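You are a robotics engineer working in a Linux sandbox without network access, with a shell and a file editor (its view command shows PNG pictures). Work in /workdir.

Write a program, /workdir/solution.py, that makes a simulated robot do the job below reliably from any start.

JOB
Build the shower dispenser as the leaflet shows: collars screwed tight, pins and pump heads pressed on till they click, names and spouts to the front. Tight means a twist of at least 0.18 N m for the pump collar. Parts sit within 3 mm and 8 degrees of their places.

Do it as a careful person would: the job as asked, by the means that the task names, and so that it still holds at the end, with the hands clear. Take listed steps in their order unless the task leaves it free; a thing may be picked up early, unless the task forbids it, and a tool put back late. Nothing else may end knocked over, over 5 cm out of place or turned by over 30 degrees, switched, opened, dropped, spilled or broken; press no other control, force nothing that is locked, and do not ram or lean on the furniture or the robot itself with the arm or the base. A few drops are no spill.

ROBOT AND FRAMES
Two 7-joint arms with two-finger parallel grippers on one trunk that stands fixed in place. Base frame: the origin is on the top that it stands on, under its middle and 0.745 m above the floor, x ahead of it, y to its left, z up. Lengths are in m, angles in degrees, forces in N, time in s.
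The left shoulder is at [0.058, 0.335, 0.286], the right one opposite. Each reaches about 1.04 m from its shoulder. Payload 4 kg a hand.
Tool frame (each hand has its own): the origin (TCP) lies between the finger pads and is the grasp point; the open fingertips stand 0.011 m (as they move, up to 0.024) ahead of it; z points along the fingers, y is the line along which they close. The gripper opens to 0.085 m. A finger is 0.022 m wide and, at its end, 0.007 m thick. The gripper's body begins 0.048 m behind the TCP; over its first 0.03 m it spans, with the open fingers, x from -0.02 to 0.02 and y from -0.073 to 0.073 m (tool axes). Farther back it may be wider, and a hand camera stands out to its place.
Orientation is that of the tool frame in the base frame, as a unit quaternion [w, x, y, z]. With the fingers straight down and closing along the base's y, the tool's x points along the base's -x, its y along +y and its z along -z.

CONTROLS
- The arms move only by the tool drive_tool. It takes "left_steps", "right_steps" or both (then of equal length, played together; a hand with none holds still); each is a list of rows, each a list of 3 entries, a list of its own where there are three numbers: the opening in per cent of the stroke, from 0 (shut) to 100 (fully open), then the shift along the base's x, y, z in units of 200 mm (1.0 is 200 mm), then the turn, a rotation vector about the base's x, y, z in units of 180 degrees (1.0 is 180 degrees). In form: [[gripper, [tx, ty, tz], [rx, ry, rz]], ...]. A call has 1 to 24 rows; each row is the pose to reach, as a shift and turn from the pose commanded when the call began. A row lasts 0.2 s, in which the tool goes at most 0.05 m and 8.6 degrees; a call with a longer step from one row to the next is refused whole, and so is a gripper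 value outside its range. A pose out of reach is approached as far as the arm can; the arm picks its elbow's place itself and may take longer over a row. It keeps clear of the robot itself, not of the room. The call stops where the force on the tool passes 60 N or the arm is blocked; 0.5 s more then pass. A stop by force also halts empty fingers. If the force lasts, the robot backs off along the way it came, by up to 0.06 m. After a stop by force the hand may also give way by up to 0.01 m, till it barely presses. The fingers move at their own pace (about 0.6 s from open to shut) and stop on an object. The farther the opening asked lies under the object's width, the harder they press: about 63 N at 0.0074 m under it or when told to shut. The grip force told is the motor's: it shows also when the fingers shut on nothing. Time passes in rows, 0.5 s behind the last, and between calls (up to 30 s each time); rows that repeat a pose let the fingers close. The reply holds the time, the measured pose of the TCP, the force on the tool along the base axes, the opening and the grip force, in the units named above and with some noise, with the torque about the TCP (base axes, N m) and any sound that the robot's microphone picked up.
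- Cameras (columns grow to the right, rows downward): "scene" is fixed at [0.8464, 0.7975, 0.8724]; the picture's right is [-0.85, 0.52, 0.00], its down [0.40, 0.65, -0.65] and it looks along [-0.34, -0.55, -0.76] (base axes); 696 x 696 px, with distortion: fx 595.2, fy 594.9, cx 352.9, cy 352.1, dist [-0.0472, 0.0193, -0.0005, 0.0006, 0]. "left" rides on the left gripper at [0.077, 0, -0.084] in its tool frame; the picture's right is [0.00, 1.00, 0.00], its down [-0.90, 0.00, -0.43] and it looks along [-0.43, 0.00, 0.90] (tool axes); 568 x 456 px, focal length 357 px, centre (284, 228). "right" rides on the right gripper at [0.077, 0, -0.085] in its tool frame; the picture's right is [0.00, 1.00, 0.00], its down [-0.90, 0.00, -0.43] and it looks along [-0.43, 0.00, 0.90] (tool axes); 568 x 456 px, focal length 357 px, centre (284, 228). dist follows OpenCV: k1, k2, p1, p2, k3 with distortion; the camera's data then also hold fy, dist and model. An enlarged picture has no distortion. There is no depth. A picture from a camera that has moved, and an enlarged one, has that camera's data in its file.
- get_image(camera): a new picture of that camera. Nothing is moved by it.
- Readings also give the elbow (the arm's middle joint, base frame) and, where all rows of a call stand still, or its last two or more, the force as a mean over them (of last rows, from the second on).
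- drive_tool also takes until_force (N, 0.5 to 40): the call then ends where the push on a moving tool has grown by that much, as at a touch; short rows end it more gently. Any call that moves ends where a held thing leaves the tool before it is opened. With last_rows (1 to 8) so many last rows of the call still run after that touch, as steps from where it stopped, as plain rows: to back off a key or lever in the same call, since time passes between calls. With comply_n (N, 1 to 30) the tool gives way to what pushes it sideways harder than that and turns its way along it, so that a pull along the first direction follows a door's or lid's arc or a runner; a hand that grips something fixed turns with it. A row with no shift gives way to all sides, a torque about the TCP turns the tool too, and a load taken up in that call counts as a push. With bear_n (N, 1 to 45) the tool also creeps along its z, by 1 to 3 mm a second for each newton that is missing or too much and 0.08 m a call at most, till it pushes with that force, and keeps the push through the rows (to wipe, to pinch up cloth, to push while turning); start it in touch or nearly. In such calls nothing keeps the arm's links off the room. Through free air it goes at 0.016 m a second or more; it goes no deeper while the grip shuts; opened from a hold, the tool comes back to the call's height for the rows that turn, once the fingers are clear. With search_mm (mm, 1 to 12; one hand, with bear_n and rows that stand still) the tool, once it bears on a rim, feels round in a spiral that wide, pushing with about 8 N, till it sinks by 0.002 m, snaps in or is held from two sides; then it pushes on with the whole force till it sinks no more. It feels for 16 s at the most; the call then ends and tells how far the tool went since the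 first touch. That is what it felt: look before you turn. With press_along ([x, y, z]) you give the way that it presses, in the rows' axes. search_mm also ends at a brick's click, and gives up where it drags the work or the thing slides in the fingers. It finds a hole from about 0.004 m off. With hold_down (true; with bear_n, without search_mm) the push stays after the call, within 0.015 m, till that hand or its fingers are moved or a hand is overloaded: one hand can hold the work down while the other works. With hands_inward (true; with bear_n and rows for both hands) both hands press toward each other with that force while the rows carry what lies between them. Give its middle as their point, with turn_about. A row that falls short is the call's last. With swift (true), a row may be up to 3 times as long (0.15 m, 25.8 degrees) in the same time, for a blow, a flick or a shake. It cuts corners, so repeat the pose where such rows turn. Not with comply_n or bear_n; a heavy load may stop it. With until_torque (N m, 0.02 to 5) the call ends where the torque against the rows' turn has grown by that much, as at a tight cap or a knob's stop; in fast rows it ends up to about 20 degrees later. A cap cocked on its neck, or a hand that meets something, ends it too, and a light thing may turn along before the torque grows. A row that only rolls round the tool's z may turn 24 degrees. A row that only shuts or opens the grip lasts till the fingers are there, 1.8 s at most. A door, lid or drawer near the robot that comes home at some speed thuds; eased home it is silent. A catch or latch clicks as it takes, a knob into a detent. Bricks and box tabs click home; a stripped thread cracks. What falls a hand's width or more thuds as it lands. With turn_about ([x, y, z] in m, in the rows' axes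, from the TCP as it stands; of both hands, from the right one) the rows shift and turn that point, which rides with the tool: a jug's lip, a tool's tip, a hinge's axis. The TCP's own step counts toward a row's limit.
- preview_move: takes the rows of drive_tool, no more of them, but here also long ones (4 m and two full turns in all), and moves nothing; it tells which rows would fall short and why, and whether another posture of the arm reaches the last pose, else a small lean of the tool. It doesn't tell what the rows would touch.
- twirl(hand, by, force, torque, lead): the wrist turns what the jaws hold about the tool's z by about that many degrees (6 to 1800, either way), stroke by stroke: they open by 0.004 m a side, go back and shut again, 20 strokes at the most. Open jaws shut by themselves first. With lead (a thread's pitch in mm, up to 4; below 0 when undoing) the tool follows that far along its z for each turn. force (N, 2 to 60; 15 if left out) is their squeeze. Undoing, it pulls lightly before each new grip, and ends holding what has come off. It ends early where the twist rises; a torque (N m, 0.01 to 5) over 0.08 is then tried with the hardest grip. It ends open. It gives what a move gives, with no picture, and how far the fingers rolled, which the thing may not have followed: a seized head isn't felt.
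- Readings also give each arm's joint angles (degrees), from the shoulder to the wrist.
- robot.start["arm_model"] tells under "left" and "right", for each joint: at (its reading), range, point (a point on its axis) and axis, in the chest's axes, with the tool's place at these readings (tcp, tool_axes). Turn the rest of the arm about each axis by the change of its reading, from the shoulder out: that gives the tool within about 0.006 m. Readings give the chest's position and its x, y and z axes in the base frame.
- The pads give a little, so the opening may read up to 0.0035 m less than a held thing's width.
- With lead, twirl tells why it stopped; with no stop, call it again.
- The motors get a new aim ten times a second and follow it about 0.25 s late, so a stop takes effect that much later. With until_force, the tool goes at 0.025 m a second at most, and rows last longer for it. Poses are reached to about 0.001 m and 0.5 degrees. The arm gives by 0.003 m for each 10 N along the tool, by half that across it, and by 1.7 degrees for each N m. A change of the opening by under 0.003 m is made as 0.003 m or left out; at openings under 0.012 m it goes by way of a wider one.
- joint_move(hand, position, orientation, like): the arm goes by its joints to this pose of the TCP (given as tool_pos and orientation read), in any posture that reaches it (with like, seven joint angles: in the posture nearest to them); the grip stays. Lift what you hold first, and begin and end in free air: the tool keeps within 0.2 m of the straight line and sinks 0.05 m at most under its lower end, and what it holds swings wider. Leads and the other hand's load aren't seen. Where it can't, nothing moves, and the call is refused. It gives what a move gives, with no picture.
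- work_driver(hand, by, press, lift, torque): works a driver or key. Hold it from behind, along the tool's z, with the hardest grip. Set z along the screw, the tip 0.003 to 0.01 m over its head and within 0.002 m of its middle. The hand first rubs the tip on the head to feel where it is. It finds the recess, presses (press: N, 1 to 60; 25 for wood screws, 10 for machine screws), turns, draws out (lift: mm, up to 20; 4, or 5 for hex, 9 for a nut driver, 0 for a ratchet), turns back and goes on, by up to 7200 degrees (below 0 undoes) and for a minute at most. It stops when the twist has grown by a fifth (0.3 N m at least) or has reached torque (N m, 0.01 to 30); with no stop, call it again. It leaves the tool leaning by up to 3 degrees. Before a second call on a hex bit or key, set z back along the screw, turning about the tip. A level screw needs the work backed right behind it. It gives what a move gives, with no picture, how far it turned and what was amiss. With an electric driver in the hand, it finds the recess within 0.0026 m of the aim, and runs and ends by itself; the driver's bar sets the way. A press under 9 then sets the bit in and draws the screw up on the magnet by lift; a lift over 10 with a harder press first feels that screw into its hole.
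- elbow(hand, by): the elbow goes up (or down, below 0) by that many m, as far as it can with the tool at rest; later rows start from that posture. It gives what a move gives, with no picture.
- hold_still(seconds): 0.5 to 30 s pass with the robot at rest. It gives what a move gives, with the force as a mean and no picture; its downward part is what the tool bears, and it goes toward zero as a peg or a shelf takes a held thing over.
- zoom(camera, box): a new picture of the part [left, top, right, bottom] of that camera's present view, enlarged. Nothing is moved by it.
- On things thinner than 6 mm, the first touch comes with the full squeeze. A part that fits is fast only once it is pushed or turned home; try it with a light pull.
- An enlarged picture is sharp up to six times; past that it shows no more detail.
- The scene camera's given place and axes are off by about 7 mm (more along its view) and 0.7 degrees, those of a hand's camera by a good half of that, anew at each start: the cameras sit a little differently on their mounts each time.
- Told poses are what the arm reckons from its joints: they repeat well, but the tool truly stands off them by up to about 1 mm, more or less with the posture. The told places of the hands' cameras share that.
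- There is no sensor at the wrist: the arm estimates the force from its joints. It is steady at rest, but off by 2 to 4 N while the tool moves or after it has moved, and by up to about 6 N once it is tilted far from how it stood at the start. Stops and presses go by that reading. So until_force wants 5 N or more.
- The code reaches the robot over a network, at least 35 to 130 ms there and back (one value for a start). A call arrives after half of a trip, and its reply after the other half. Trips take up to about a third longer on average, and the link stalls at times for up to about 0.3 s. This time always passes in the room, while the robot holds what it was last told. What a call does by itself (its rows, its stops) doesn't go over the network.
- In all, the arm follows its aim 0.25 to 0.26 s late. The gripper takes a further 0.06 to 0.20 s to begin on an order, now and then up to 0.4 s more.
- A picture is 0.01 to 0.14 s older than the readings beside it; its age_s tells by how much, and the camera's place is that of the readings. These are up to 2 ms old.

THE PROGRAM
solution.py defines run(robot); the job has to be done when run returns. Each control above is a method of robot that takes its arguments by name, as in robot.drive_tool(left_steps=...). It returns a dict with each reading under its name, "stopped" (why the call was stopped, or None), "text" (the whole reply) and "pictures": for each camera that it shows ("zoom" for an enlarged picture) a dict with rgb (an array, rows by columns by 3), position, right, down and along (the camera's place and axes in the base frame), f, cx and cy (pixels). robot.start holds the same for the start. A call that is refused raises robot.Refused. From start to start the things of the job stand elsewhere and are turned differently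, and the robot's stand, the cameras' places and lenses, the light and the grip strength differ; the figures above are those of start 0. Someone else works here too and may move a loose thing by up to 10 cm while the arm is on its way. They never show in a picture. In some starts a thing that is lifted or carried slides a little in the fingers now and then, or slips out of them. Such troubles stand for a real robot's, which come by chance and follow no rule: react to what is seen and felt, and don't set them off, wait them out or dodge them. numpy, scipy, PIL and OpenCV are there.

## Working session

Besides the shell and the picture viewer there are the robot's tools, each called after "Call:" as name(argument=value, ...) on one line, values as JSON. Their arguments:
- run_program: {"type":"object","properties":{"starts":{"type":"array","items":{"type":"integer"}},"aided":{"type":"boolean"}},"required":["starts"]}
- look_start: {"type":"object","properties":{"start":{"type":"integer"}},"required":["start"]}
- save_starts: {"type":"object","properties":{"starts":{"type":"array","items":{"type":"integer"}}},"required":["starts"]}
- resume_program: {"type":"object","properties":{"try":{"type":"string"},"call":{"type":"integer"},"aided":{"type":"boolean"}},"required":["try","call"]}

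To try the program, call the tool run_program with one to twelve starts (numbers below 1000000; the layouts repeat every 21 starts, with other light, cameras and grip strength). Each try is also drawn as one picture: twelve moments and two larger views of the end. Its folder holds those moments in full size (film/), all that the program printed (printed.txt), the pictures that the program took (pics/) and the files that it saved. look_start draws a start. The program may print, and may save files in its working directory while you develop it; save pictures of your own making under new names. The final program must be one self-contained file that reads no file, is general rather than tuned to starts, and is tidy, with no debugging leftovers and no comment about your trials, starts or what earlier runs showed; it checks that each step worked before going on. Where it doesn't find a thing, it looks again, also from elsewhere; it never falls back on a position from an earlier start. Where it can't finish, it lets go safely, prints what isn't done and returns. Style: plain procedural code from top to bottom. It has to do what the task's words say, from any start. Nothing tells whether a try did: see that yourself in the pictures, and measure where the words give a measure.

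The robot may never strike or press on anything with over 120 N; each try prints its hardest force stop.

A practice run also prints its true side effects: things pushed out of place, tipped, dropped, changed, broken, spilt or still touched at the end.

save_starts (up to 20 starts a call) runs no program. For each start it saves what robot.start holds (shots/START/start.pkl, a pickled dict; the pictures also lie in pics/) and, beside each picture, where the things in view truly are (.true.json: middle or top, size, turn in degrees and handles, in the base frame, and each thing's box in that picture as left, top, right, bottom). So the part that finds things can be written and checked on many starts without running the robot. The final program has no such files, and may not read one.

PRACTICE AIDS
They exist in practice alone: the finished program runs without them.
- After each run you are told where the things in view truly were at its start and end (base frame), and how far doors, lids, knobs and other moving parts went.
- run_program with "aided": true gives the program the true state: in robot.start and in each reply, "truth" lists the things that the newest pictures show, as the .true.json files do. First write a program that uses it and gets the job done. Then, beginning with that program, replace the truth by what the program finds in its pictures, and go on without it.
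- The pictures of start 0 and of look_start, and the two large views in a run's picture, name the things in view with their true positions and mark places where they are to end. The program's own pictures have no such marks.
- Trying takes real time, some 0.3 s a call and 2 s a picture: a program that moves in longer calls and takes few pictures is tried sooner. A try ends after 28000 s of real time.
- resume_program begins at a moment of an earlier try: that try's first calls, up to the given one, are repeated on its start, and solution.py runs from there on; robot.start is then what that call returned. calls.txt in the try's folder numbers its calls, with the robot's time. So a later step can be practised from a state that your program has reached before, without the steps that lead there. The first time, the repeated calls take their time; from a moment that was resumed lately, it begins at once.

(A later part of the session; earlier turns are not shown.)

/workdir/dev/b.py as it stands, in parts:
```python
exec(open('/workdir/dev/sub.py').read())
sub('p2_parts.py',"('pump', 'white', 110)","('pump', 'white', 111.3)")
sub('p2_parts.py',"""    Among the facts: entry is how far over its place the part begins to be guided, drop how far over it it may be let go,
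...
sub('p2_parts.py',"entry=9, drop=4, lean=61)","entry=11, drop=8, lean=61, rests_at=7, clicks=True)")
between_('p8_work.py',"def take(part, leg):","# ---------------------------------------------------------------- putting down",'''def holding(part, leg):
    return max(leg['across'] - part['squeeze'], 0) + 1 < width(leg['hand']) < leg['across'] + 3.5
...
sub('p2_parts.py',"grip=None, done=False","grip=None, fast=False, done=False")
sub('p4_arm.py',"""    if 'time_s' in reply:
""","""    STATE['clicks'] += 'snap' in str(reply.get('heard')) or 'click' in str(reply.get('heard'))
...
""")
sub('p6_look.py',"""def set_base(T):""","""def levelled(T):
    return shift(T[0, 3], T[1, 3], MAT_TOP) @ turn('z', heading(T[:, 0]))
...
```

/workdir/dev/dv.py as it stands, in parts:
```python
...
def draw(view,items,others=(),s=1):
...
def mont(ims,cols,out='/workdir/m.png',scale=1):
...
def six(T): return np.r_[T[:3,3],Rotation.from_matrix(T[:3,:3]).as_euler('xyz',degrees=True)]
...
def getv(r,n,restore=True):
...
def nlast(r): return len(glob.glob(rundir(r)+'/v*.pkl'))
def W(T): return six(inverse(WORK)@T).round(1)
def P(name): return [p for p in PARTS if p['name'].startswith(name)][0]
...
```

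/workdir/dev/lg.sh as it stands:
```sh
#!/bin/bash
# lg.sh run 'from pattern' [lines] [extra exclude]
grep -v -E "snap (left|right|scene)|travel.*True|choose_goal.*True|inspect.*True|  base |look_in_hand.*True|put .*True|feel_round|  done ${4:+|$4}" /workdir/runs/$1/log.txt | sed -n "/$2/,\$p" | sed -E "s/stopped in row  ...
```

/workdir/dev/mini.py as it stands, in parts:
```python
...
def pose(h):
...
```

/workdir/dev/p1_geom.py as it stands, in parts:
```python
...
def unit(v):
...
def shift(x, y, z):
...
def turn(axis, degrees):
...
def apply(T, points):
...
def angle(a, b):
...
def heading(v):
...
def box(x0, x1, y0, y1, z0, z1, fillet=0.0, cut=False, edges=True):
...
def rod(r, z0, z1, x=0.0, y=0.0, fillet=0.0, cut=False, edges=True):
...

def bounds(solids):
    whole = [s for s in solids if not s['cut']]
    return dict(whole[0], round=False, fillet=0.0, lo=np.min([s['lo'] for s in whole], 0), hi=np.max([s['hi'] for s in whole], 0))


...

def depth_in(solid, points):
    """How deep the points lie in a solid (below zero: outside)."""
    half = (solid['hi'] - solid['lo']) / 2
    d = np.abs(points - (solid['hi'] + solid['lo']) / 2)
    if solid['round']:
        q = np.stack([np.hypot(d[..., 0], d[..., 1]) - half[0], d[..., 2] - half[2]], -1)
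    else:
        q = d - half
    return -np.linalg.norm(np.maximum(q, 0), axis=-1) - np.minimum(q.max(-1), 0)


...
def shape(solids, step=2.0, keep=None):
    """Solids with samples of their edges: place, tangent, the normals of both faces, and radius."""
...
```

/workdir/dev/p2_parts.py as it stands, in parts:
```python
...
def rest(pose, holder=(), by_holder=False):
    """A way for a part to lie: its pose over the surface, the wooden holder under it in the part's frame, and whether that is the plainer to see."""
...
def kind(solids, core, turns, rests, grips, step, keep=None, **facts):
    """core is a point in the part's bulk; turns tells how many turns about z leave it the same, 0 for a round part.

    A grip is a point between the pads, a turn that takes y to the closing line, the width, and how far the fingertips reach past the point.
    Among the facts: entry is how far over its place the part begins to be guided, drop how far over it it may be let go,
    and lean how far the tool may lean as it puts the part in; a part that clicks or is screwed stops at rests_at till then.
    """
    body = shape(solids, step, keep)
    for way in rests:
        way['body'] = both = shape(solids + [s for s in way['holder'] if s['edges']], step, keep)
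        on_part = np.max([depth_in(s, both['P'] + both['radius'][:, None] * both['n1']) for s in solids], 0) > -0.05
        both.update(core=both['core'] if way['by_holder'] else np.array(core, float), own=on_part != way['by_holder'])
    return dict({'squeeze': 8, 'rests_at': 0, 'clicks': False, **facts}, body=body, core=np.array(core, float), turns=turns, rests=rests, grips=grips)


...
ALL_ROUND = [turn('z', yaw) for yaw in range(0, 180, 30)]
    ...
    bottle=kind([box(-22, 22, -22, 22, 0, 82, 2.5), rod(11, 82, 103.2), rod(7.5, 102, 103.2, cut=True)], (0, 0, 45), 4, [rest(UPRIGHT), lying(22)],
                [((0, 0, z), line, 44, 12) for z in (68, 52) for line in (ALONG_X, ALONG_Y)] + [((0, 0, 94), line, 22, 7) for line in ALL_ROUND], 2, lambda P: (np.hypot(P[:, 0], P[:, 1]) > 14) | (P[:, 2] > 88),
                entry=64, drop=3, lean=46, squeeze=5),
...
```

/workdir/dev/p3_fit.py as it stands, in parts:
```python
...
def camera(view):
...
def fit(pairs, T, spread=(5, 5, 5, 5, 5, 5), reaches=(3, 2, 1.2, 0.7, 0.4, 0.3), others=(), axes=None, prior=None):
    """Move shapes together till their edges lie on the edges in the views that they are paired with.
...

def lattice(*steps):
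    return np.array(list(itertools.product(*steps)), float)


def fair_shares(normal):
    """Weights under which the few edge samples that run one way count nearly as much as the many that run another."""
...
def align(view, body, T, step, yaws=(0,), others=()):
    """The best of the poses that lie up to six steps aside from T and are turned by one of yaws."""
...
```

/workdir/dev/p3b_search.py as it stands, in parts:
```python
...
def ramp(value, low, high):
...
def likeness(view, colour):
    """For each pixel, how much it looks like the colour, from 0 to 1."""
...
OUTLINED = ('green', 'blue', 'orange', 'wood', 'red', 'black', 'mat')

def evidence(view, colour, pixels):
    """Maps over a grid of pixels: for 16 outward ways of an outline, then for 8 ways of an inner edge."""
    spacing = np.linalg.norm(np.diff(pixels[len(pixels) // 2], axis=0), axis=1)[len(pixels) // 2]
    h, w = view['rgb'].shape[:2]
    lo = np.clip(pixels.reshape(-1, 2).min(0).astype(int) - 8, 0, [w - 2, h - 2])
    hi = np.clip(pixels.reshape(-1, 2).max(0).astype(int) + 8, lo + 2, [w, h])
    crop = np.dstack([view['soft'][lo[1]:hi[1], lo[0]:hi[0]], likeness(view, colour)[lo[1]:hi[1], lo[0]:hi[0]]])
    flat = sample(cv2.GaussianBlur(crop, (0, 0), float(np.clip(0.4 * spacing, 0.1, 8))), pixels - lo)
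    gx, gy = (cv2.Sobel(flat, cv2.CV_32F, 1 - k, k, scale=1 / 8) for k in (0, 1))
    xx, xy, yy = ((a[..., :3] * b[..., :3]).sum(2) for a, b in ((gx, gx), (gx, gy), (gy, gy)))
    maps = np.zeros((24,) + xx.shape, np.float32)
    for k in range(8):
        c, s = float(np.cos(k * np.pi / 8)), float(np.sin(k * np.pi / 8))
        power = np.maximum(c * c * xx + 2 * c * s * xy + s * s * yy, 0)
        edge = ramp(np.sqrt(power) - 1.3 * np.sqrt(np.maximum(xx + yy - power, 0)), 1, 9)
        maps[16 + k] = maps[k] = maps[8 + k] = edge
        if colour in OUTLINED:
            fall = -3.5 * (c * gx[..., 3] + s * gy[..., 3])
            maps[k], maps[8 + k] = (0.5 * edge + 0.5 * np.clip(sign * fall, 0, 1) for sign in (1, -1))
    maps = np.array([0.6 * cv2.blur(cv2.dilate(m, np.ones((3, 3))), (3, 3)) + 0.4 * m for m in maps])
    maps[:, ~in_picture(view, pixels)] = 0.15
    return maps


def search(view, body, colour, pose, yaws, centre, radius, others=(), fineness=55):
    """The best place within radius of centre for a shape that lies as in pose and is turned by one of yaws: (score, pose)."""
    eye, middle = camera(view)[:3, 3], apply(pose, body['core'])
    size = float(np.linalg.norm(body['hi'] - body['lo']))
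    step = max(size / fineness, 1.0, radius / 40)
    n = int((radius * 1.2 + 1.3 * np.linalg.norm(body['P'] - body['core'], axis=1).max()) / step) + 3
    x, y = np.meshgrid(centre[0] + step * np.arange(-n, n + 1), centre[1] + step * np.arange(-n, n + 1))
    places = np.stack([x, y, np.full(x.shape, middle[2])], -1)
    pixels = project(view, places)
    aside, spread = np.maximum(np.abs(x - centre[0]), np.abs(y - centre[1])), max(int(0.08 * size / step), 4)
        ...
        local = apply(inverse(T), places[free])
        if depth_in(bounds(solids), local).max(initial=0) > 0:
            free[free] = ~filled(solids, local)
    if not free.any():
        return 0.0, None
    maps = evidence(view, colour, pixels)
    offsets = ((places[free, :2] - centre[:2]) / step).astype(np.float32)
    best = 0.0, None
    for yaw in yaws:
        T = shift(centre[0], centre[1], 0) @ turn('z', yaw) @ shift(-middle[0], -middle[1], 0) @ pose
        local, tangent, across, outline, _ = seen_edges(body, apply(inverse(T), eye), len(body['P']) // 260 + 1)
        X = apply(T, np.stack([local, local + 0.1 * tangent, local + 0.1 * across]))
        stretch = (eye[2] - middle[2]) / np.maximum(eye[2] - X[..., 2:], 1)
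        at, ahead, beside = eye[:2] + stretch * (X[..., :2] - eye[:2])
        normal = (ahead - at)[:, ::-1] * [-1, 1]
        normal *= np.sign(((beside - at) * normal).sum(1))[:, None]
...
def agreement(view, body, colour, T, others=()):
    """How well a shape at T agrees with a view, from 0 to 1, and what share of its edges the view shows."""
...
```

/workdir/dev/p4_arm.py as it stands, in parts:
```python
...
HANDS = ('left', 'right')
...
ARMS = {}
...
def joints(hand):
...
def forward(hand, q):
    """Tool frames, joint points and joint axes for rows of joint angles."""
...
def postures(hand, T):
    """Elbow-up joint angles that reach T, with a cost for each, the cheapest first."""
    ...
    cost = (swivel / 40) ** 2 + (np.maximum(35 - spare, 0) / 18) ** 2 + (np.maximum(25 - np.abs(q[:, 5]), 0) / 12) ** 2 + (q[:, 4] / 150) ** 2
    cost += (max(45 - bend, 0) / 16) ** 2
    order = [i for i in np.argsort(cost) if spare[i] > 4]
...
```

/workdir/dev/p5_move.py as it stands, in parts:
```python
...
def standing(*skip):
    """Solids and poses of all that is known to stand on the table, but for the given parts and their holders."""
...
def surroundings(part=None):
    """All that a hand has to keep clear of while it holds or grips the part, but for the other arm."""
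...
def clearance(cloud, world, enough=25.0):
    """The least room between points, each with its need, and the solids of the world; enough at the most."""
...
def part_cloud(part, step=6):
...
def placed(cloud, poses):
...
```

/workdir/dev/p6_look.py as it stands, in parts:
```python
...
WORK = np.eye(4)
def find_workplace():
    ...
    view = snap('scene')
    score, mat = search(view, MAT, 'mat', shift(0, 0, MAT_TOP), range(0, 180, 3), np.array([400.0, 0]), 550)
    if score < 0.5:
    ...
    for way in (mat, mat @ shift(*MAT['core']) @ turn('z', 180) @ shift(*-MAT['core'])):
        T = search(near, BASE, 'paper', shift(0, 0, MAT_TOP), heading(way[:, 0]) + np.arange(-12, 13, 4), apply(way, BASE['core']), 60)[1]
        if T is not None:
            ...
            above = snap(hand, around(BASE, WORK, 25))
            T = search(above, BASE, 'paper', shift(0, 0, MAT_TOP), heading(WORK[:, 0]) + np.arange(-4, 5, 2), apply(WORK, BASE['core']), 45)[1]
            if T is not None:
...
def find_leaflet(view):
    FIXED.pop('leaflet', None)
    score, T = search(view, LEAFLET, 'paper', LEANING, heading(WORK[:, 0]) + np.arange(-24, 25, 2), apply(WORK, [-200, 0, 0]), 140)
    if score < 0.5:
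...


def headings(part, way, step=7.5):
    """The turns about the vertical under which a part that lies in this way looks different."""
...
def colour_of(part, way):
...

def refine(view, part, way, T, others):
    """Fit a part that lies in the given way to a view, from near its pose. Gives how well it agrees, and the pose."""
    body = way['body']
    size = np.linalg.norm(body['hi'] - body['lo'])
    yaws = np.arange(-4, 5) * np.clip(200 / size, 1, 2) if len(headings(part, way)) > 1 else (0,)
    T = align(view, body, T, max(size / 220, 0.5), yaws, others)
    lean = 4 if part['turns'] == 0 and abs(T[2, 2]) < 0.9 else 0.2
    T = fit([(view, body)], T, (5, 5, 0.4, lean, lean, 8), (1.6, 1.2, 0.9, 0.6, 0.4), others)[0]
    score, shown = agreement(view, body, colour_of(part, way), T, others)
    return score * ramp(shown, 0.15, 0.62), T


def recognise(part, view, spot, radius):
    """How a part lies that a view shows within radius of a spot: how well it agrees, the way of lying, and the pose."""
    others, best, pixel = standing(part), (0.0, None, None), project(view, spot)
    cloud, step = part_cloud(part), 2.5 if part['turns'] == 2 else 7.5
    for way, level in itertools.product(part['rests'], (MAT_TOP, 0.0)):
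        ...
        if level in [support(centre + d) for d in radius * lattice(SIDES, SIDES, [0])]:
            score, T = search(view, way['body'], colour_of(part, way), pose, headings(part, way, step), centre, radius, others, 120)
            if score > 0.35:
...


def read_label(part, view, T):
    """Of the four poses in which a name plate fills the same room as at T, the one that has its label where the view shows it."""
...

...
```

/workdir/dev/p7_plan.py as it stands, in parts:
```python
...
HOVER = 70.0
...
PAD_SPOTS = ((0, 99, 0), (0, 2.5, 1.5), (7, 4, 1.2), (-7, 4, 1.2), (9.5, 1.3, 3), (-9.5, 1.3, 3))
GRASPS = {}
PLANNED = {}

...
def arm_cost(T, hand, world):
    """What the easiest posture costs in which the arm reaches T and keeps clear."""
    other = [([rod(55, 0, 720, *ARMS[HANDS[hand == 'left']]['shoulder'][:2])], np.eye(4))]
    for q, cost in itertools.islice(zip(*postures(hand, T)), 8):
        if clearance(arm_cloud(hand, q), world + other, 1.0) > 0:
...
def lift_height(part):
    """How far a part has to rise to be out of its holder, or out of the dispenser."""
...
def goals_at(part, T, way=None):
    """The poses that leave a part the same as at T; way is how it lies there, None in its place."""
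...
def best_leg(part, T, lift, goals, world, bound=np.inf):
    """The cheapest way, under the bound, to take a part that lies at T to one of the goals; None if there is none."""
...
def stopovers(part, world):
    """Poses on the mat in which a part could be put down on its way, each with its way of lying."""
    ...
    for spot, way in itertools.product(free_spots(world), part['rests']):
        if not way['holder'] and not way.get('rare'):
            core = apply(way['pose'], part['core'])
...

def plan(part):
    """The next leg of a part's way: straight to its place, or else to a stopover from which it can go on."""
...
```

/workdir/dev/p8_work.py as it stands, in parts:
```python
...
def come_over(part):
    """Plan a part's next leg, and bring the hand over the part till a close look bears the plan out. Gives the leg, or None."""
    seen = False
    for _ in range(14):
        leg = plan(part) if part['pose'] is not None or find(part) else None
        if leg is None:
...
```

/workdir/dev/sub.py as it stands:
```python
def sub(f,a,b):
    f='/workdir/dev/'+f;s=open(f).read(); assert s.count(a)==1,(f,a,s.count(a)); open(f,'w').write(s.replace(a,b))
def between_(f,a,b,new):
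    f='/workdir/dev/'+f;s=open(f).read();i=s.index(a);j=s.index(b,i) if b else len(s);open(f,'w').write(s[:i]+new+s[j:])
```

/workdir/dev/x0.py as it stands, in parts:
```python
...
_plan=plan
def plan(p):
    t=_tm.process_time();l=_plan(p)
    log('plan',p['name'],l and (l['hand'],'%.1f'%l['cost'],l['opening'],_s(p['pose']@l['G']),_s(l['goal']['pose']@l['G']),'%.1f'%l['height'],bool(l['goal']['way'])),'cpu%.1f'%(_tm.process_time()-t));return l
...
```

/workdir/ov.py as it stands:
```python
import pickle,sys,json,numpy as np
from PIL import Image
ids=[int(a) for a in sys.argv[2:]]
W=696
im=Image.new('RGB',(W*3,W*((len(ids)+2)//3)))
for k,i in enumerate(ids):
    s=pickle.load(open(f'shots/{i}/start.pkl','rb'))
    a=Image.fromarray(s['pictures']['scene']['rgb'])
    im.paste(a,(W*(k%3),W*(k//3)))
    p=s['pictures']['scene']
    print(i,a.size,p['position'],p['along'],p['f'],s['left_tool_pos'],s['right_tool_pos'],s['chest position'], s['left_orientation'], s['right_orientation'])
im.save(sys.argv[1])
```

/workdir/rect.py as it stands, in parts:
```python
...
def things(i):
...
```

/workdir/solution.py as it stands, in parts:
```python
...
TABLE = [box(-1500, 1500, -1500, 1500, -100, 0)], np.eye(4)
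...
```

```bash
cd /workdir && python - <<'E'
import sys;sys.path.insert(0,'dev')
from sub import *
sub('p2_parts.py'," + [((0, 0, 94), line, 22, 7) for line in ALL_ROUND]","")
E
dev/lg.sh 018_start4 '===== orange bottle' 14 'recognise|seek.*False'; grep -B1 -A0 -n "joint_move" runs/018_start4/calls.txt | tail -8 | cut -c1-260; cat > dev/d1.py <<'E'
exec(open('/workdir/dev/dv.py').read())
r=sys.argv[1];v=getv(r,nlast(r)-1);p=P(sys.argv[2]);p['failed']=[]
print(six(p['pose']),joints('left'),joints('right'))
leg=plan(p);hand=leg['hand'];T=p['pose']@leg['G']@shift(0,0,-HOVER);print(hand,leg['cost'],six(T))
options, costs = postures(hand, T)
for q,c in list(zip(options,costs))[:4]: print(q.round(),c,forward(hand,q)[1][0][[1,3,5]].round())
print(ARMS[hand]['range'])
E
python dev/d1.py 018_start4 'orange b'
```

```text
 508 741.0 ===== orange bottle
 508 741.0 plan orange bottle ('right', '18.5', 60.0, 'W[ -75.4 -492.8 13.2 -179.8 -60. 87.5]', 'W[ 2.8 0. 92.9 180. 30. -0. ]', '0.0', False) cpu1.7
 512 750.6 REFUSED joint_move it found no way there; nothing moved
 514 755.5 REFUSED joint_move it found no way there; nothing moved
 516 758.2 REFUSED joint_move it found no way there; nothing moved
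 516 758.2 travel right W[ -77.8 -553.4 48.2 -179.8 -60. 87.5] -> False
 516 758.2 plan orange bottle ('right', '18.8', 60.0, 'W[ -75.5 -496.4 12.4 -179.8 -60. 87.5]', 'W[ 2. -0. 96.5 180. 30. -0. ]', '0.0', False) cpu1.5
 517 758.2 REFUSED joint_move it found no way there; nothing moved
 518 758.2 REFUSED joint_move it found no way there; nothing moved
 519 758.2 REFUSED joint_move it found no way there; nothing moved
 519 758.2 travel right W[ -78. -557. 47.4 -179.8 -60. 87.5] -> False
 519 758.2 plan orange bottle ('right', '23.7', 60.0, 'W[ -75.4 -492.8 13.2 -179.8 -60. 87.5]', 'W[ 2.8 0. 92.9 180. 30. -0. ]', '0.0', False) cpu4.3
 521 765.3 REFUSED joint_move it found no way there; nothing moved
 522 765.3 REFUSED joint_move it found no way there; nothing moved
493:493 727.0 s joint_move
--
510-510 745.2 s drive_tool
511:511 750.6 s joint_move
512:512 755.5 s joint_move
513:513 758.2 s joint_move
514-514 765.3 s drive_tool
515:515 785.0 s joint_move
[  82.15 -148.23   21.95 -119.25   89.92  103.48] [ 42.5  18.6   1.6 110.3  -0.9  50.9 -85.5] [-71.4   3.7  -1.4  80.1   0.2  96.2   0. ]
right 18.52454430291474 [ -26.2  -248.37   59.67 -179.85  -60.04   42.6 ]
[-140.   59.   28.  134.    4.   46. -153.] 2.107108349962297 [[  57. -326.  286.]
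 [-220. -558.  501.]
 [-223. -430.  214.]]
[-131.   63.   40.  134.   -9.   47. -137.] 2.604953976387854 [[  56. -327.  286.]
 [-194. -610.  471.]
 [-223. -430.  214.]]
[-161.   55.    0.  133. -154.  -52.   -4.] 2.6993392676603603 [[  58. -325.  286.]
 [-268. -440.  525.]
 [-223. -431.  214.]]
[-150.   56.   14.  133.   15.   48. -170.] 2.800470728772603 [[  57. -325.  286.]
 [-245. -501.  520.]
 [-223. -430.  214.]]
[[-175.  175.]
 [-126.  126.]
 [-175.  175.]
 [   2.  145.]
 [-175.  175.]
 [-117.  117.]
 [-175.  175.]]
```

```bash
cd /workdir && ls runs/018_start4/film | tail -4; grep -E "^(51[1-6]) " -A12 runs/018_start4/texts.txt | grep -E "^51|right_joint|right_tool_pos" | cut -c1-230; python dev/ov.py 018_start4:-1 raw; python - <<'E'
from PIL import Image
import glob
f=sorted(glob.glob('/workdir/runs/018_start4/film/*'))[-2];print(f);Image.open(f).convert('RGB').resize((700,700*Image.open(f).height//Image.open(f).width)).save('/workdir/m.png')
E
```

```text
08_397s.png
09_498s.png
10_688s.png
11_786s.png
511 joint_move {'hand': 'left', 'position': [0.1762868487752505, 0.6494955000226976, 0.43000000149010037], 'orientation': [np.float64(1.3861134503642757e-08), np.float64(0.819152046061994), np.float64(0.5735764338189363), np.float
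right_tool_pos: [0.176, -0.6487, 0.4299]
513 joint_move {'hand': 'right', 'position': [-0.07810260113196028, -0.47777416864361066, 0.3758618282388305], 'orientation': [np.float64(-0.02715137673901598), np.float64(0.11914194803091264), np.float64(0.9575417956564475), np.f
right_tool_pos: [-0.0782, -0.478, 0.3759]
515 joint_move {'hand': 'right', 'position': [-0.08654018452200225, -0.3465154327483497, 0.3793187109213154], 'orientation': [np.float64(-0.08887759410167748), np.float64(0.5670709379740018), np.float64(0.7280641236787178), np.flo
right_tool_pos: [-0.0863, -0.3466, 0.3793]
/workdir/runs/018_start4/film/10_688s.png
```

View /workdir/m.png

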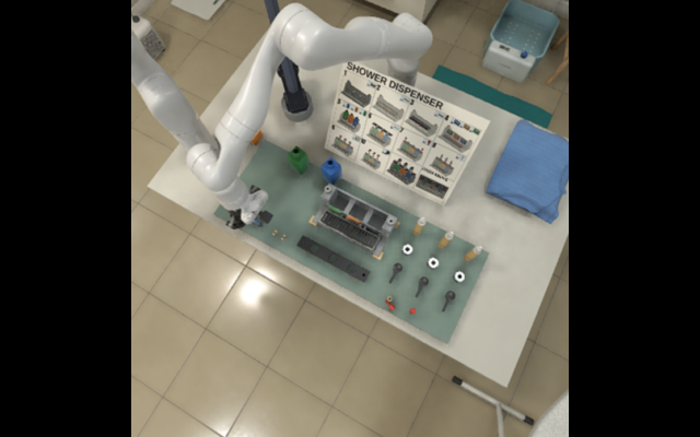

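```bash
cd /workdir && python - <<'E'
import sys;sys.path.insert(0,'dev')
from sub import *
sub('p4_arm.py',"    cost += (max(45 - bend, 0) / 16) ** 2","""    near = np.linalg.norm(apply(T, lattice([0], [0], (0, -100, -200)))[:, :2] - arm['shoulder'][:2], axis=1).min()
    cost += (max(45 - bend, 0) / 16) ** 2 + (max(240 - near, 0) / 25) ** 2""")
E
python dev/tp2.py '018_start4:orange b' '018_start5:green b' '018_start13:orange b'; python -m cProfile -s cumtime dev/tp2.py '018_start12:second pin' | head -32 | cut -c1-150
```

```text
== 018_start4
orange bottle  l c4.9 w 44 60.0 [ -74. -458.   20.] lean 0 x -92 -> [ 134. -306.   32.] lean 0 x  -0 h0.0 STOP 14.5s
orange bottle  r c13.3 w 44 60.0 [ 167. -306.   30.] lean45 x  -0 -> [ 8. -0. 92.] lean45 x 180 h0.0  1.1s
== 018_start5
green bottle   l c4.0 w 44 60.0 [ -99. -477.   19.] lean 0 x-109 -> [  58. -317.   31.] lean 0 x  60 h0.0 STOP 11.0s
green bottle   l c11.3 w 44 60.0 [  70. -298.   28.] lean45 x  60 -> [  0. -55.  81.] lean45 x -90 h0.0  0.3s
== 018_start13
orange bottle  l c4.0 w 44 60.0 [-133. -449.   19.] lean 0 x  27 -> [ -19. -328.   32.] lean 0 x-120 h0.0 STOP 13.6s
orange bottle  l c11.2 w 44 60.0 [  -7. -309.   29.] lean45 x  60 -> [-0.  7. 81.] lean45 x -90 h0.0  0.4s
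== 018_start12
second pin     l c3.4 w 6.0 22.0 [156. 205.  27.] lean 0 x  19 -> [154.  18.  27.] lean 0 x -90 h0.0 STOP 30.8s
second pin     l c11.6 w 15.0 31.0 [154. -16.  24.] lean60 x  90 -> [  0. 116. 117.] lean30 x  90 h6.1  2.4s
         24489938 function calls (24470343 primitive calls) in 33.788 seconds

   Ordered by: cumulative time

   ncalls  tottime  percall  cumtime  percall filename:lineno(function)
    397/1    0.005    0.000   33.789   33.789 {built-in method builtins.exec}
        1    0.000    0.000   33.789   33.789 tp2.py:1(<module>)
        1    0.000    0.000   33.190   33.190 tp2.py:2(chain)
        2    0.001    0.000   33.187   16.594 p7_plan.py:155(plan)
       52    0.172    0.003   32.900    0.633 p7_plan.py:100(best_leg)
    73479    0.209    0.000   32.176    0.000 p7_plan.py:23(once)
    10329    2.789    0.000   23.106    0.002 p5_move.py:61(clearance)
     5873    0.046    0.000   19.718    0.003 p7_plan.py:31(hand_room)
     2916    0.012    0.000   15.869    0.005 p7_plan.py:40(way_in)
19076/14614    0.014    0.000   12.218    0.001 {built-in method builtins.max}
     2945    0.048    0.000   11.990    0.004 p7_plan.py:63(arm_cost)
    42928    0.016    0.000   11.070    0.000 p7_plan.py:120(<genexpr>)
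  2328655    8.285    0.000    8.285    0.000 {method 'reduce' of 'numpy.ufunc' objects}
   172566    2.766    0.000    7.883    0.000 p1_geom.py:87(depth_in)
     2945    0.310    0.000    6.251    0.002 p4_arm.py:84(postures)
   138921    1.151    0.000    5.248    0.000 p5_move.py:73(<genexpr>)
     4261    0.011    0.000    5.053    0.001 p7_plan.py:85(landing)
     2231    0.560    0.000    4.907    0.002 p4_arm.py:59(settle)
    10083    1.477    0.000    4.801    0.000 p4_arm.py:30(forward)
   407978    0.156    0.000    4.041    0.000 {method 'max' of 'numpy.ndarray' objects}
   338898    0.834    0.000    4.027    0.000 p1_geom.py:78(bounds)
   407978    0.087    0.000    3.885    0.000 _methods.py:41(_amax)
      523    0.004    0.000    3.877    0.007 p7_plan.py:52(release_height)
    87074    0.998    0.000    3.363    0.000 numeric.py:1556(cross)
```

```bash
cd /workdir && python - <<'E'
import sys;sys.path.insert(0,'dev')
from sub import *
between_('p1_geom.py',"def bounds(solids):","def depth_in",'''HULLS = {}


def bounds(solids):
    """The box round a list of solids."""
    if id(solids) not in HULLS:
        whole = [s for s in solids if not s['cut']]
        lo, hi = np.min([s['lo'] for s in whole], 0), np.max([s['hi'] for s in whole], 0)
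        HULLS[id(solids)] = dict(box(lo[0], hi[0], lo[1], hi[1], lo[2], hi[2]), of=solids)
    return HULLS[id(solids)]


def lattice(*steps):
    return np.array(list(itertools.product(*steps)), float)


CUBE = lattice((0, 1), (0, 1), (0, 1))


def corners(solid, margin=0.0):
    return solid['lo'] - margin + CUBE * (solid['hi'] - solid['lo'] + 2 * margin)


''')
sub('p3_fit.py',"""def lattice(*steps):
    return np.array(list(itertools.product(*steps)), float)


""","")
between_('p7_plan.py',"def plan(part):",None,'''def plan(part, earlier=None):
    """The next leg of a part's way: straight to its place, or else to a stopover from which it can go on.

    The stopover of an earlier plan is kept while it serves.
    """
    PLANNED.clear()
    world, home, lift = surroundings(part), goals_at(part, WORK @ part['place']), lift_height(part)
    if earlier and earlier['goal']['way']:
        best = best_leg(part, part['pose'], lift, goals_at(part, earlier['goal']['pose'], earlier['goal']['way']), world, earlier['cost'] + 3)
        if best:
            return best
    best = best_leg(part, part['pose'], lift, home, world)
    bound = best['cost'] - 8 if best else np.inf
    for T, way in stopovers(part, world) if bound > 8 else ():
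        first = best_leg(part, part['pose'], lift, goals_at(part, T, way), world, bound - 3)
        if first:
            second = best_leg(part, T, 25, home, world, min(bound - first['cost'], 30))
            cost = first['cost'] + (second['cost'] if second else 40 + angle(T[:3, 2], [0, 0, 1]) / 3)
            if cost < bound:
                best, bound = first, cost - 1.2
    return best
''')
sub('p8_work.py',"    seen = False\n    for _ in range(14):\n        leg = plan(part) if","    seen, leg = False, None\n    for _ in range(14):\n        leg = plan(part, leg) if")
sub('x0.py',"def plan(p):\n    t=_tm.process_time();l=_plan(p)","def plan(p,e=None):\n    t=_tm.process_time();l=_plan(p,e)")
E
python dev/tp2.py '018_start4:orange b'  '018_start12:second pin' '018_start8:first pin'
```

```text
== 018_start4
orange bottle  l c4.9 w 44 60.0 [ -74. -458.   20.] lean 0 x -92 -> [  34. -215.   32.] lean 0 x  -0 h0.0 STOP 8.7s
orange bottle  r c13.5 w 44 60.0 [  68. -215.   30.] lean45 x  -0 -> [ 8. -0. 92.] lean45 x 180 h0.0  1.4s
== 018_start12
second pin     l c3.4 w 6.0 22.0 [156. 205.  27.] lean 0 x  19 -> [154.  18.  27.] lean 0 x -90 h0.0 STOP 21.5s
second pin     l c11.6 w 15.0 31.0 [154. -16.  24.] lean60 x  90 -> [  0. 116. 117.] lean30 x  90 h6.1  1.6s
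== 018_start8
first pin      l c11.0 w 6.0 22.0 [153. -14.  32.] lean45 x -90 -> [153.  32.  25.] lean45 x -90 h0.0 STOP 34.4s
first pin      l c11.6 w 15.0 31.0 [153. -10.  22.] lean60 x  90 -> [   0. -116.  117.] lean30 x -90 h5.6  2.2s
```

```bash
cd /workdir && python - <<'E'
import sys;sys.path.insert(0,'dev')
from sub import *
sub('p7_plan.py',"""    other = [([rod(55, 0, 720, *ARMS[HANDS[hand == 'left']]['shoulder'][:2])], np.eye(4))]
""","""    other = [(PARKED_ARM, shift(*ARMS[HANDS[hand == 'left']]['shoulder'][:2], 0))]
""")
sub('p7_plan.py',"GRASPS = {}\n","PARKED_ARM = [rod(55, 0, 720)]\nGRASPS = {}\n")
sub('p7_plan.py',"if not way['holder'] and not way.get('rare'):","if not way['holder']:")
# loose way of lying
sub('p2_parts.py',"    return dict({'squeeze': 8, 'rests_at': 0, 'clicks': False, **facts}, body=body, core=np.array(core, float), turns=turns, rests=rests, grips=grips)",
"""    return dict({'squeeze': 8, 'rests_at': 0, 'clicks': False, **facts}, body=body, core=body['core'], size=float(np.linalg.norm(body['hi'] - body['lo'])),
                turns=turns, rests=rests, anyhow=dict(rest(None), body=body), grips=grips)""")
sub('p2_parts.py',"    body = shape(solids, step, keep)\n","    body = dict(shape(solids, step, keep), core=np.array(core, float))\n")
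sub('p2_parts.py',"else np.array(core, float), own=","else body['core'], own=")
# search takes turns about the core
sub('p3b_search.py',"""def search(view, body, colour, pose, yaws, centre, radius, others=(), fineness=55):
    \"\"\"The best place within radius of centre for a shape that lies as in pose and is turned by one of yaws: (score, pose).\"\"\"""",
"""def about_z(yaws):
    return [turn('z', yaw) for yaw in yaws]


def search(view, body, colour, pose, turns, centre, radius, others=(), fineness=55):
    \"\"\"The best place within radius of centre for a shape that lies as in pose and takes one of the turns about its core: (score, pose).\"\"\"""")
sub('p3b_search.py',"""    for yaw in yaws:
        T = shift(centre[0], centre[1], 0) @ turn('z', yaw) @ shift(-middle[0], -middle[1], 0) @ pose
""","""    for turned in turns:
        T = shift(centre[0], centre[1], middle[2]) @ turned @ shift(*-middle) @ pose
""")
sub('p6_look.py',"range(0, 180, 3), np","about_z(range(0, 180, 3)), np")
sub('p6_look.py',"heading(way[:, 0]) + np.arange(-12, 13, 4),","about_z(heading(way[:, 0]) + np.arange(-12, 13, 4)),")
sub('p6_look.py',"heading(WORK[:, 0]) + np.arange(-4, 5, 2),","about_z(heading(WORK[:, 0]) + np.arange(-4, 5, 2)),")
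sub('p6_look.py',"heading(WORK[:, 0]) + np.arange(-24, 25, 2),","about_z(heading(WORK[:, 0]) + np.arange(-24, 25, 2)),")
sub('p6_look.py',"pose, headings(part, way, step), centre","pose, about_z(headings(part, way, step)), centre")
between_('p6_look.py',"def refine(","def recognise",'''def refine(view, part, way, T, others):
    """Fit a part that lies in the given way to a view, from near its pose. Gives how well it agrees, and the pose."""
    body, pairs = way['body'], [(view, way['body'])]
    if way is part['anyhow']:
        for reach in np.geomspace(part['size'] / 22, 1.2, 4):
            T = fit(pairs, T, (5, 5, 6, 6, 6, 6), (reach, reach), others)[0]
        T = fit(pairs, T, (5, 5, 6, 6, 6, 6), (0.9, 0.6, 0.4), others)[0]
    else:
        yaws = np.arange(-4, 5) * np.clip(200 / part['size'], 1, 2) if len(headings(part, way)) > 1 else (0,)
        lean = 4 if part['turns'] == 0 and abs(T[2, 2]) < 0.9 else 0.2
        T = fit(pairs, align(view, body, T, max(part['size'] / 220, 0.5), yaws, others), (5, 5, 0.4, lean, lean, 8), (1.6, 1.2, 0.9, 0.6, 0.4), others)[0]
    score, shown = agreement(view, body, colour_of(part, way), T, others)
    return score * ramp(shown, 0.15, 0.62), T


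''')
sub('p6_look.py',"def read_label(",'''def attitudes(part):
    """Turns that show a part in all the ways in which it looks different."""
    turns = 4 if part['kind'] == 'plate' else part['turns']
    leans = [turn('y', tilt) @ turn('z', roll) for tilt in range(0, 181, 15)
             for roll in np.linspace(0, 360 / max(turns, 1), int(24 * np.sin(np.radians(tilt)) / turns) + 1 if turns else 1, endpoint=False)]
    return np.array([yaw @ lean for lean in leans for yaw in about_z(range(0, 360, 15))])


def recognise_anyhow(part, view, spot):
    """Like recognise, for a part that lies askew on an edge or on other things."""
    others, way, best = standing(part), part['anyhow'], (0.0, None, None)
    turns = attitudes(part)
    for some in (turns[k::7] for k in range(7)):
        T = search(view, part['body'], part['colour'], shift(*spot - part['core']), some, spot, 0.2 * part['size'], others, 45)[1]
        if T is not None:
            score, T = refine(view, part, way, T, others)
            floating = clearance(placed(part_cloud(part, 3), [T]), others + [TABLE])
            ray = unit(T[:3, 3] - camera(view)[:3, 3])
            if score > best[0] and abs(floating) < 12:
                best = score, way, shift(*ray * floating) @ T
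    return best


def read_label(''')
E
cat > dev/d4.py <<'E'
exec(open('/workdir/dev/dv.py').read())
ims=[]
for n,spot in((80,[500.92,-149.46,22.]),(81,[511.87,-124.91,34.]),(83,[503.11,-160.42,22.]),(85,[498.73,-147.27,22.])):
    v=getv('018_start0',n);p=P('orange b');t=time.time()
    s,way,T=recognise_anyhow(p,v,np.array(spot));print(s,T is not None and (W(T),apply(T,[0,0,52])),time.time()-t,len(attitudes(p)))
    ims.append(draw(v,[(p['body'],T)] if way else []))
mont(ims,4,scale=.55)
E
python dev/d4.py
```

```text
0.7752603786950822 (array([  44.1, -372.4,   26.1,  141.8,   76.3,   88.9]), array([ 512.57, -152.4 ,   28.52])) 1.3364219665527344 1272
0.950719984180605 (array([  93. , -433.6,   11.9,  -35.2,   73.8,   88.8]), array([ 500.85, -131.97,   35.89])) 1.5651311874389648 1272
0.7570618822234971 (array([  42.3, -380. ,   23.5,  145.7,   79.3,   95.3]), array([ 512.53, -158.99,   27.73])) 1.2036206722259521 1272
0.9708841173293984 (array([  92. , -435.3,   12.3,   79.8,    8.3, -143.2]), array([ 497.28, -134.89,   33.49])) 1.2285573482513428 1272
```

View /workdir/m.png

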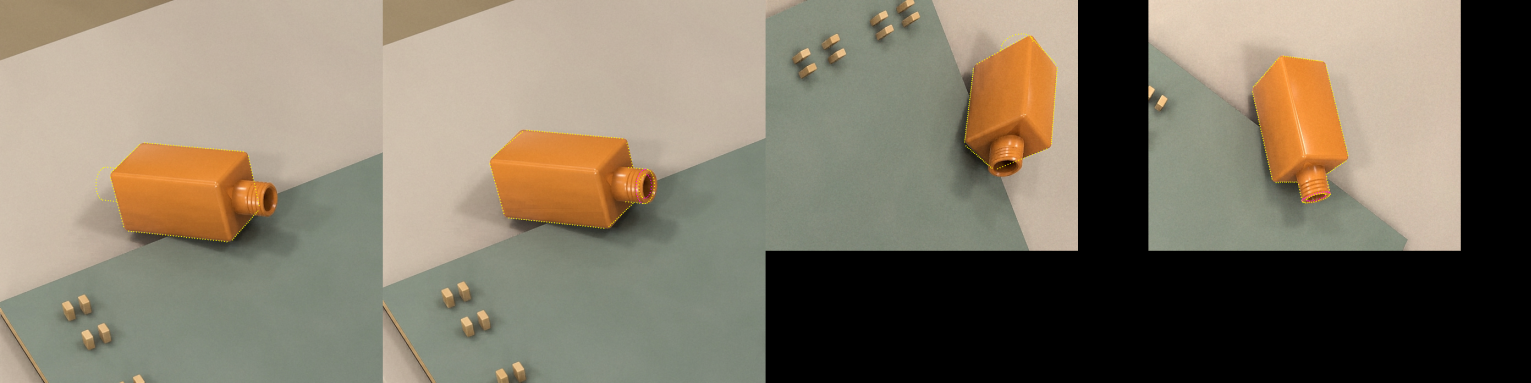

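```bash
cd /workdir && python - <<'E'
import sys;sys.path.insert(0,'dev')
from sub import *
between_('p6_look.py',"def attitudes(part):","def read_label(",'''def leanings(part):
    """Turns that bring all the sides of a part to the top that look different."""
    turns = 4 if part['kind'] == 'plate' else part['turns']
    return [turn('y', tilt) @ turn('z', roll) for tilt in range(0, 181, 15)
            for roll in np.linspace(0, 360 / max(turns, 1), int(24 * np.sin(np.radians(tilt)) / turns) + 1 if turns else 1, endpoint=False)]


def recognise_anyhow(part, view, spot):
    """Like recognise, for a part that lies askew on an edge or on other things."""
    others, way, best = standing(part), part['anyhow'], (0.0, None, None)
    leans, cloud = np.array(leanings(part)), part_cloud(part, 3)
    for yaw in about_z(range(0, 360, 15)):
        T = search(view, part['body'], part['colour'], shift(*spot - part['core']), yaw @ leans, spot, 0.25 * part['size'], others, 45)[1]
        if T is not None:
            score, T = refine(view, part, way, T, others)
            floating = clearance(placed(cloud, [T]), others + [TABLE])
            score -= 0.04 + 0.2 * ramp(abs(floating), 5, 20)
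            if score > best[0]:
                best = score, way, shift(*unit(T[:3, 3] - camera(view)[:3, 3]) * np.clip(floating, -10, 10)) @ T
    return best


''')
E
sed -i 's/,len(attitudes(p))//' dev/d4.py; python dev/d4.py
```

```text
0.7352603786950822 (array([  44.1, -372.4,   26.1,  141.8,   76.3,   88.9]), array([ 512.57, -152.4 ,   28.52])) 2.936234712600708
0.910719984180605 (array([  93. , -433.6,   11.9,  -35.2,   73.8,   88.8]), array([ 500.85, -131.97,   35.89])) 2.867000102996826
0.7170618822234971 (array([  42.3, -380. ,   23.5,  145.7,   79.3,   95.3]), array([ 512.53, -158.99,   27.73])) 2.570674419403076
0.9288906646379903 (array([  92. , -435.3,   12.2,   79.8,    8.1, -143.2]), array([ 497.27, -134.88,   33.47])) 2.5513687133789062
```

```bash
cd /workdir && cat > dev/d5.py <<'E'
exec(open('/workdir/dev/dv.py').read())
view=getv('018_start0',80);part=P('orange b');spot=np.array([500.92,-149.46,22.])
others=standing(part);leans=np.array(leanings(part))
for k,yaw in enumerate(about_z(range(0,360,15))):
    s,T = search(view, part['body'], part['colour'], shift(*spot - part['core']), yaw @ leans, spot, 0.25 * part['size'], others, 45)
    s2,U=refine(view,part,part['anyhow'],T,others)
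    print(k*15,'%.2f %.2f'%(s,s2),apply(T,part['core']).round(),T[:3,2].round(2),U[:3,2].round(2))
E
python dev/d5.py
```

```text
0 0.76 0.60 [ 504. -155.   22.] [0.87 0.   0.5 ] [ 0.89 -0.03  0.46]
15 0.61 0.37 [ 501. -152.   22.] [0.84 0.22 0.5 ] [0.82 0.16 0.55]
30 0.61 0.41 [ 512. -160.   22.] [0.61 0.35 0.71] [0.65 0.37 0.66]
45 0.54 0.39 [ 514. -163.   22.] [0.5  0.5  0.71] [0.55 0.48 0.68]
60 0.47 0.37 [ 517. -166.   22.] [0.43 0.75 0.5 ] [0.46 0.73 0.5 ]
75 0.48 0.26 [ 477. -123.   22.] [0.18 0.68 0.71] [0.19 0.66 0.72]
90 0.59 0.46 [ 485. -139.   22.] [0.   0.87 0.5 ] [-0.06  0.84  0.54]
105 0.68 0.53 [ 493. -144.   22.] [-0.22  0.84  0.5 ] [-0.21  0.85  0.48]
120 0.83 0.78 [ 498. -152.   22.] [-0.48  0.84  0.26] [-0.56  0.8   0.24]
135 0.85 0.73 [ 498. -152.   22.] [-0.71  0.71  0.  ] [-0.72  0.69  0.07]
150 0.76 0.60 [ 501. -149.   22.] [-0.87  0.5   0.  ] [-0.83  0.56 -0.04]
165 0.81 0.79 [ 501. -149.   22.] [-0.93  0.25 -0.26] [-0.91  0.17 -0.39]
180 0.92 0.90 [ 498. -149.   22.] [-0.87  0.   -0.5 ] [-0.88  0.02 -0.48]
195 0.72 0.47 [ 501. -152.   22.] [-0.84 -0.22 -0.5 ] [-0.82 -0.18 -0.54]
210 0.70 0.50 [ 509. -157.   22.] [-0.61 -0.35 -0.71] [-0.67 -0.35 -0.66]
225 0.69 0.53 [ 512. -160.   22.] [-0.5  -0.5  -0.71] [-0.54 -0.49 -0.68]
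240 0.71 0.55 [ 514. -166.   22.] [-0.43 -0.75 -0.5 ] [-0.46 -0.73 -0.5 ]
255 0.58 0.57 [ 496. -149.   22.] [-0.22 -0.84 -0.5 ] [-0.29 -0.83 -0.47]
270 0.68 0.55 [ 514. -163.   22.] [-0.   -0.87 -0.5 ] [ 0.06 -0.84 -0.53]
285 0.75 0.56 [ 512. -160.   22.] [ 0.22 -0.84 -0.5 ] [ 0.23 -0.86 -0.45]
300 0.85 0.78 [ 504. -155.   22.] [ 0.48 -0.84 -0.26] [ 0.61 -0.77 -0.19]
315 0.72 0.73 [ 506. -157.   22.] [ 0.71 -0.71  0.  ] [ 0.65 -0.75 -0.15]
330 0.65 0.54 [ 506. -155.   22.] [ 0.87 -0.5   0.  ] [ 0.79 -0.62  0.01]
345 0.63 0.50 [ 496. -147.   22.] [ 0.93 -0.25  0.26] [ 0.91 -0.33  0.25]
```

```bash
cd /workdir && cat > dev/d5.py <<'E'
exec(open('/workdir/dev/dv.py').read())
view=getv('018_start0',80);part=P('orange b');spot=np.array([500.92,-149.46,22.])
others=standing(part);leans=np.array(leanings(part));ims=[]
for k in (120,180):
    s,T = search(view, part['body'], part['colour'], shift(*spot - part['core']), turn('z',k) @ leans, spot, 0.25 * part['size'], others, 45)
    ims.append(draw(view,[(part['body'],T)])[200:550,120:580])
    for i in range(4):
        s2,T=refine(view,part,part['anyhow'],T,others)
        print(k,'%.2f %.2f'%(s,s2),apply(T,part['core']).round(),T[:3,2].round(2),clearance(placed(part_cloud(part,3),[T]),others+[TABLE]))
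        if i in(0,3): ims.append(draw(view,[(part['body'],T)])[200:550,120:580])
mont(ims,3)
E
python dev/d5.py
```

```text
120 0.83 0.78 [ 501. -153.   21.] [-0.56  0.8   0.24] -12.725394558265911
120 0.83 0.78 [ 501. -153.   21.] [-0.56  0.8   0.24] -12.534401213960223
120 0.83 0.78 [ 501. -153.   21.] [-0.56  0.8   0.24] -12.471090510480323
120 0.83 0.78 [ 501. -153.   21.] [-0.56  0.8   0.24] -12.460165873350192
180 0.92 0.90 [ 502. -144.   28.] [-0.88  0.02 -0.48] -15.993351454284188
180 0.92 0.90 [ 502. -142.   29.] [-0.88  0.01 -0.48] -14.5374326932601
180 0.92 0.89 [ 503. -142.   30.] [-0.88  0.01 -0.48] -14.038824948767612
180 0.92 0.89 [ 503. -142.   30.] [-0.88  0.01 -0.48] -13.847307550458225
```

View /workdir/m.png

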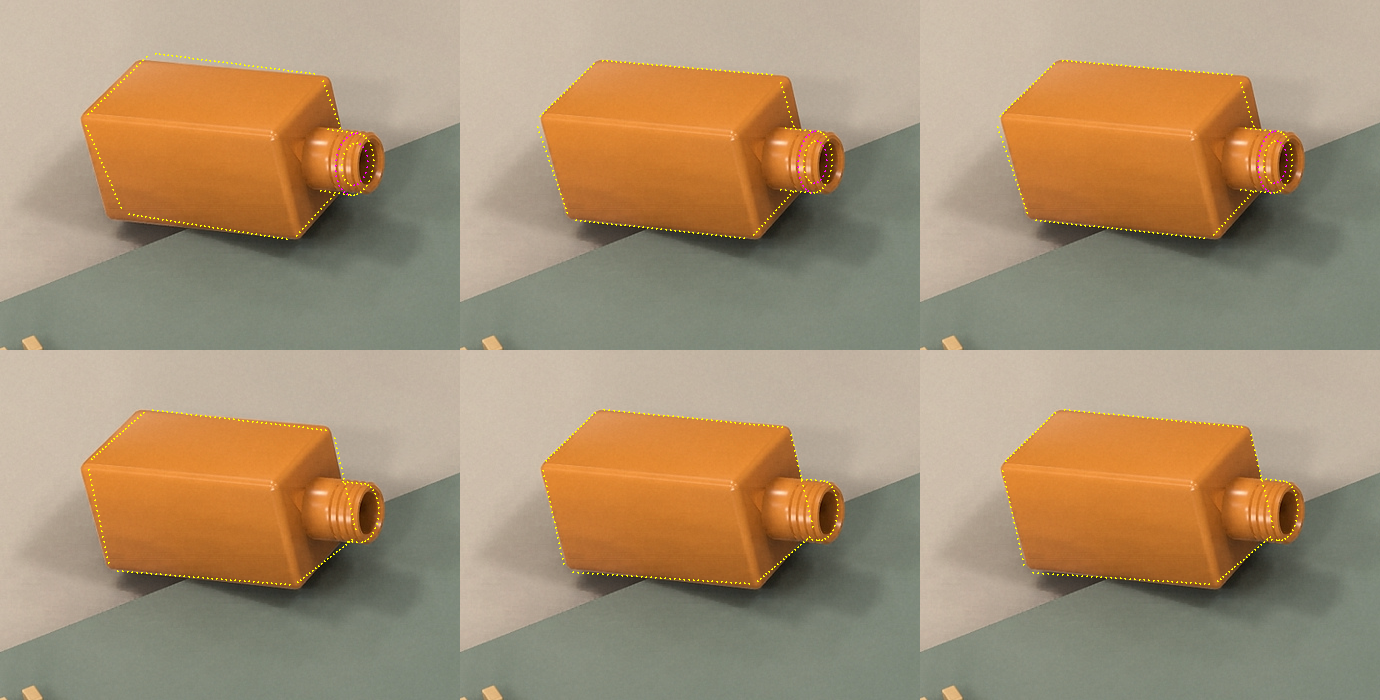

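```bash
cd /workdir && python - <<'E'
import sys;sys.path.insert(0,'dev')
from sub import *
sub('p6_look.py',"""        for reach in np.geomspace(part['size'] / 22, 1.2, 4):
            T = fit(pairs, T, (5, 5, 6, 6, 6, 6), (reach, reach), others)[0]
        T = fit(pairs, T, (5, 5, 6, 6, 6, 6), (0.9, 0.6, 0.4), others)[0]
""","""        rough = [(silhouette(view, part['colour']), body)]
        for reach in np.geomspace(part['size'] / 14, 1.2, 4):
            T = fit(rough, T, (5, 5, 6, 6, 6, 6), (reach, reach), others)[0]
        T = fit(pairs, T, (5, 5, 6, 6, 6, 6), (1.2, 0.9, 0.6, 0.4), others)[0]
""")
sub('p3b_search.py',"def evidence(",'''def silhouette(view, colour):
    """A view in which the outlines of things of the colour stand out over all other edges."""
    if colour in OUTLINED and 'outlined ' + colour not in view['like']:
        view['like']['outlined ' + colour] = np.dstack([0.15 * view['soft'], 80 * likeness(view, colour)])
    return dict(view, soft=view['like'].get('outlined ' + colour, view['soft']))


def evidence(''')
E
python dev/d4.py
```

```text
0.9417048222062827 (array([  93.6, -435.6,   11. ,  -38.9,   76.3,   88.4]), array([ 499.04, -135.18,   32.7 ])) 2.349175453186035
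0.9470619942713162 (array([  93.9, -434.9,   11.4,  -39.4,   76.1,   87.9]), array([ 499.31, -134.5 ,   33.23])) 2.4415066242218018
0.7690780674853785 (array([  43.4, -377. ,   25.9,  142.6,   77.7,   90.7]), array([ 512.57, -156.71,   29.24])) 2.10439395904541
0.9379500837030735 (array([  92.3, -435.2,   12.7,   80.5,    9.4, -142.8]), array([ 497.13, -134.96,   33.29])) 2.055280923843384
```

```bash
cd /workdir && cat > dev/d5.py <<'E'
exec(open('/workdir/dev/dv.py').read())
view=getv('018_start0',83);part=P('orange b');spot=np.array([503.11,-160.42,22.])
others=standing(part);leans=np.array(leanings(part));ims=[]
for k in (90,105,120,135,150):
    s,T = search(view, part['body'], part['colour'], shift(*spot - part['core']), turn('z',k) @ leans, spot, 0.25 * part['size'], others, 45)
    s2,U=refine(view,part,part['anyhow'],T,others)
    print(k,'%.2f %.2f'%(s,s2),apply(T,part['core']).round(),T[:3,2].round(2),apply(U,part['core']).round(),U[:3,2].round(2),clearance(placed(part_cloud(part,3),[U]),others+[TABLE]))
    ims.append(draw(view,[(part['body'],T)])[30:360,320:568]);ims.append(draw(view,[(part['body'],U)])[30:360,320:568])
mont(ims[::2]+ims[1::2],5)
E
python dev/d5.py
```

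```text
90 0.52 0.28 [ 476. -160.   22.] [0.   0.87 0.5 ] [ 475. -162.   19.] [0.01 0.85 0.53] -27.95859067118996
105 0.59 0.54 [ 490. -150.   22.] [-0.22  0.84  0.5 ] [ 494. -147.   26.] [-0.28  0.86  0.43] -14.894865763268939
120 0.73 0.64 [ 506. -163.   22.] [-0.48  0.84  0.26] [ 507. -152.   29.] [-0.52  0.82  0.25] -4.859598265523957
135 0.75 0.68 [ 500. -158.   22.] [-0.71  0.71  0.  ] [ 502. -155.   25.] [-0.68  0.72  0.11] -3.8468365677525735
150 0.70 0.44 [ 503. -160.   22.] [-0.87  0.5   0.  ] [ 502. -160.   22.] [-0.83  0.56 -0.02] -1.4328911957874766
```

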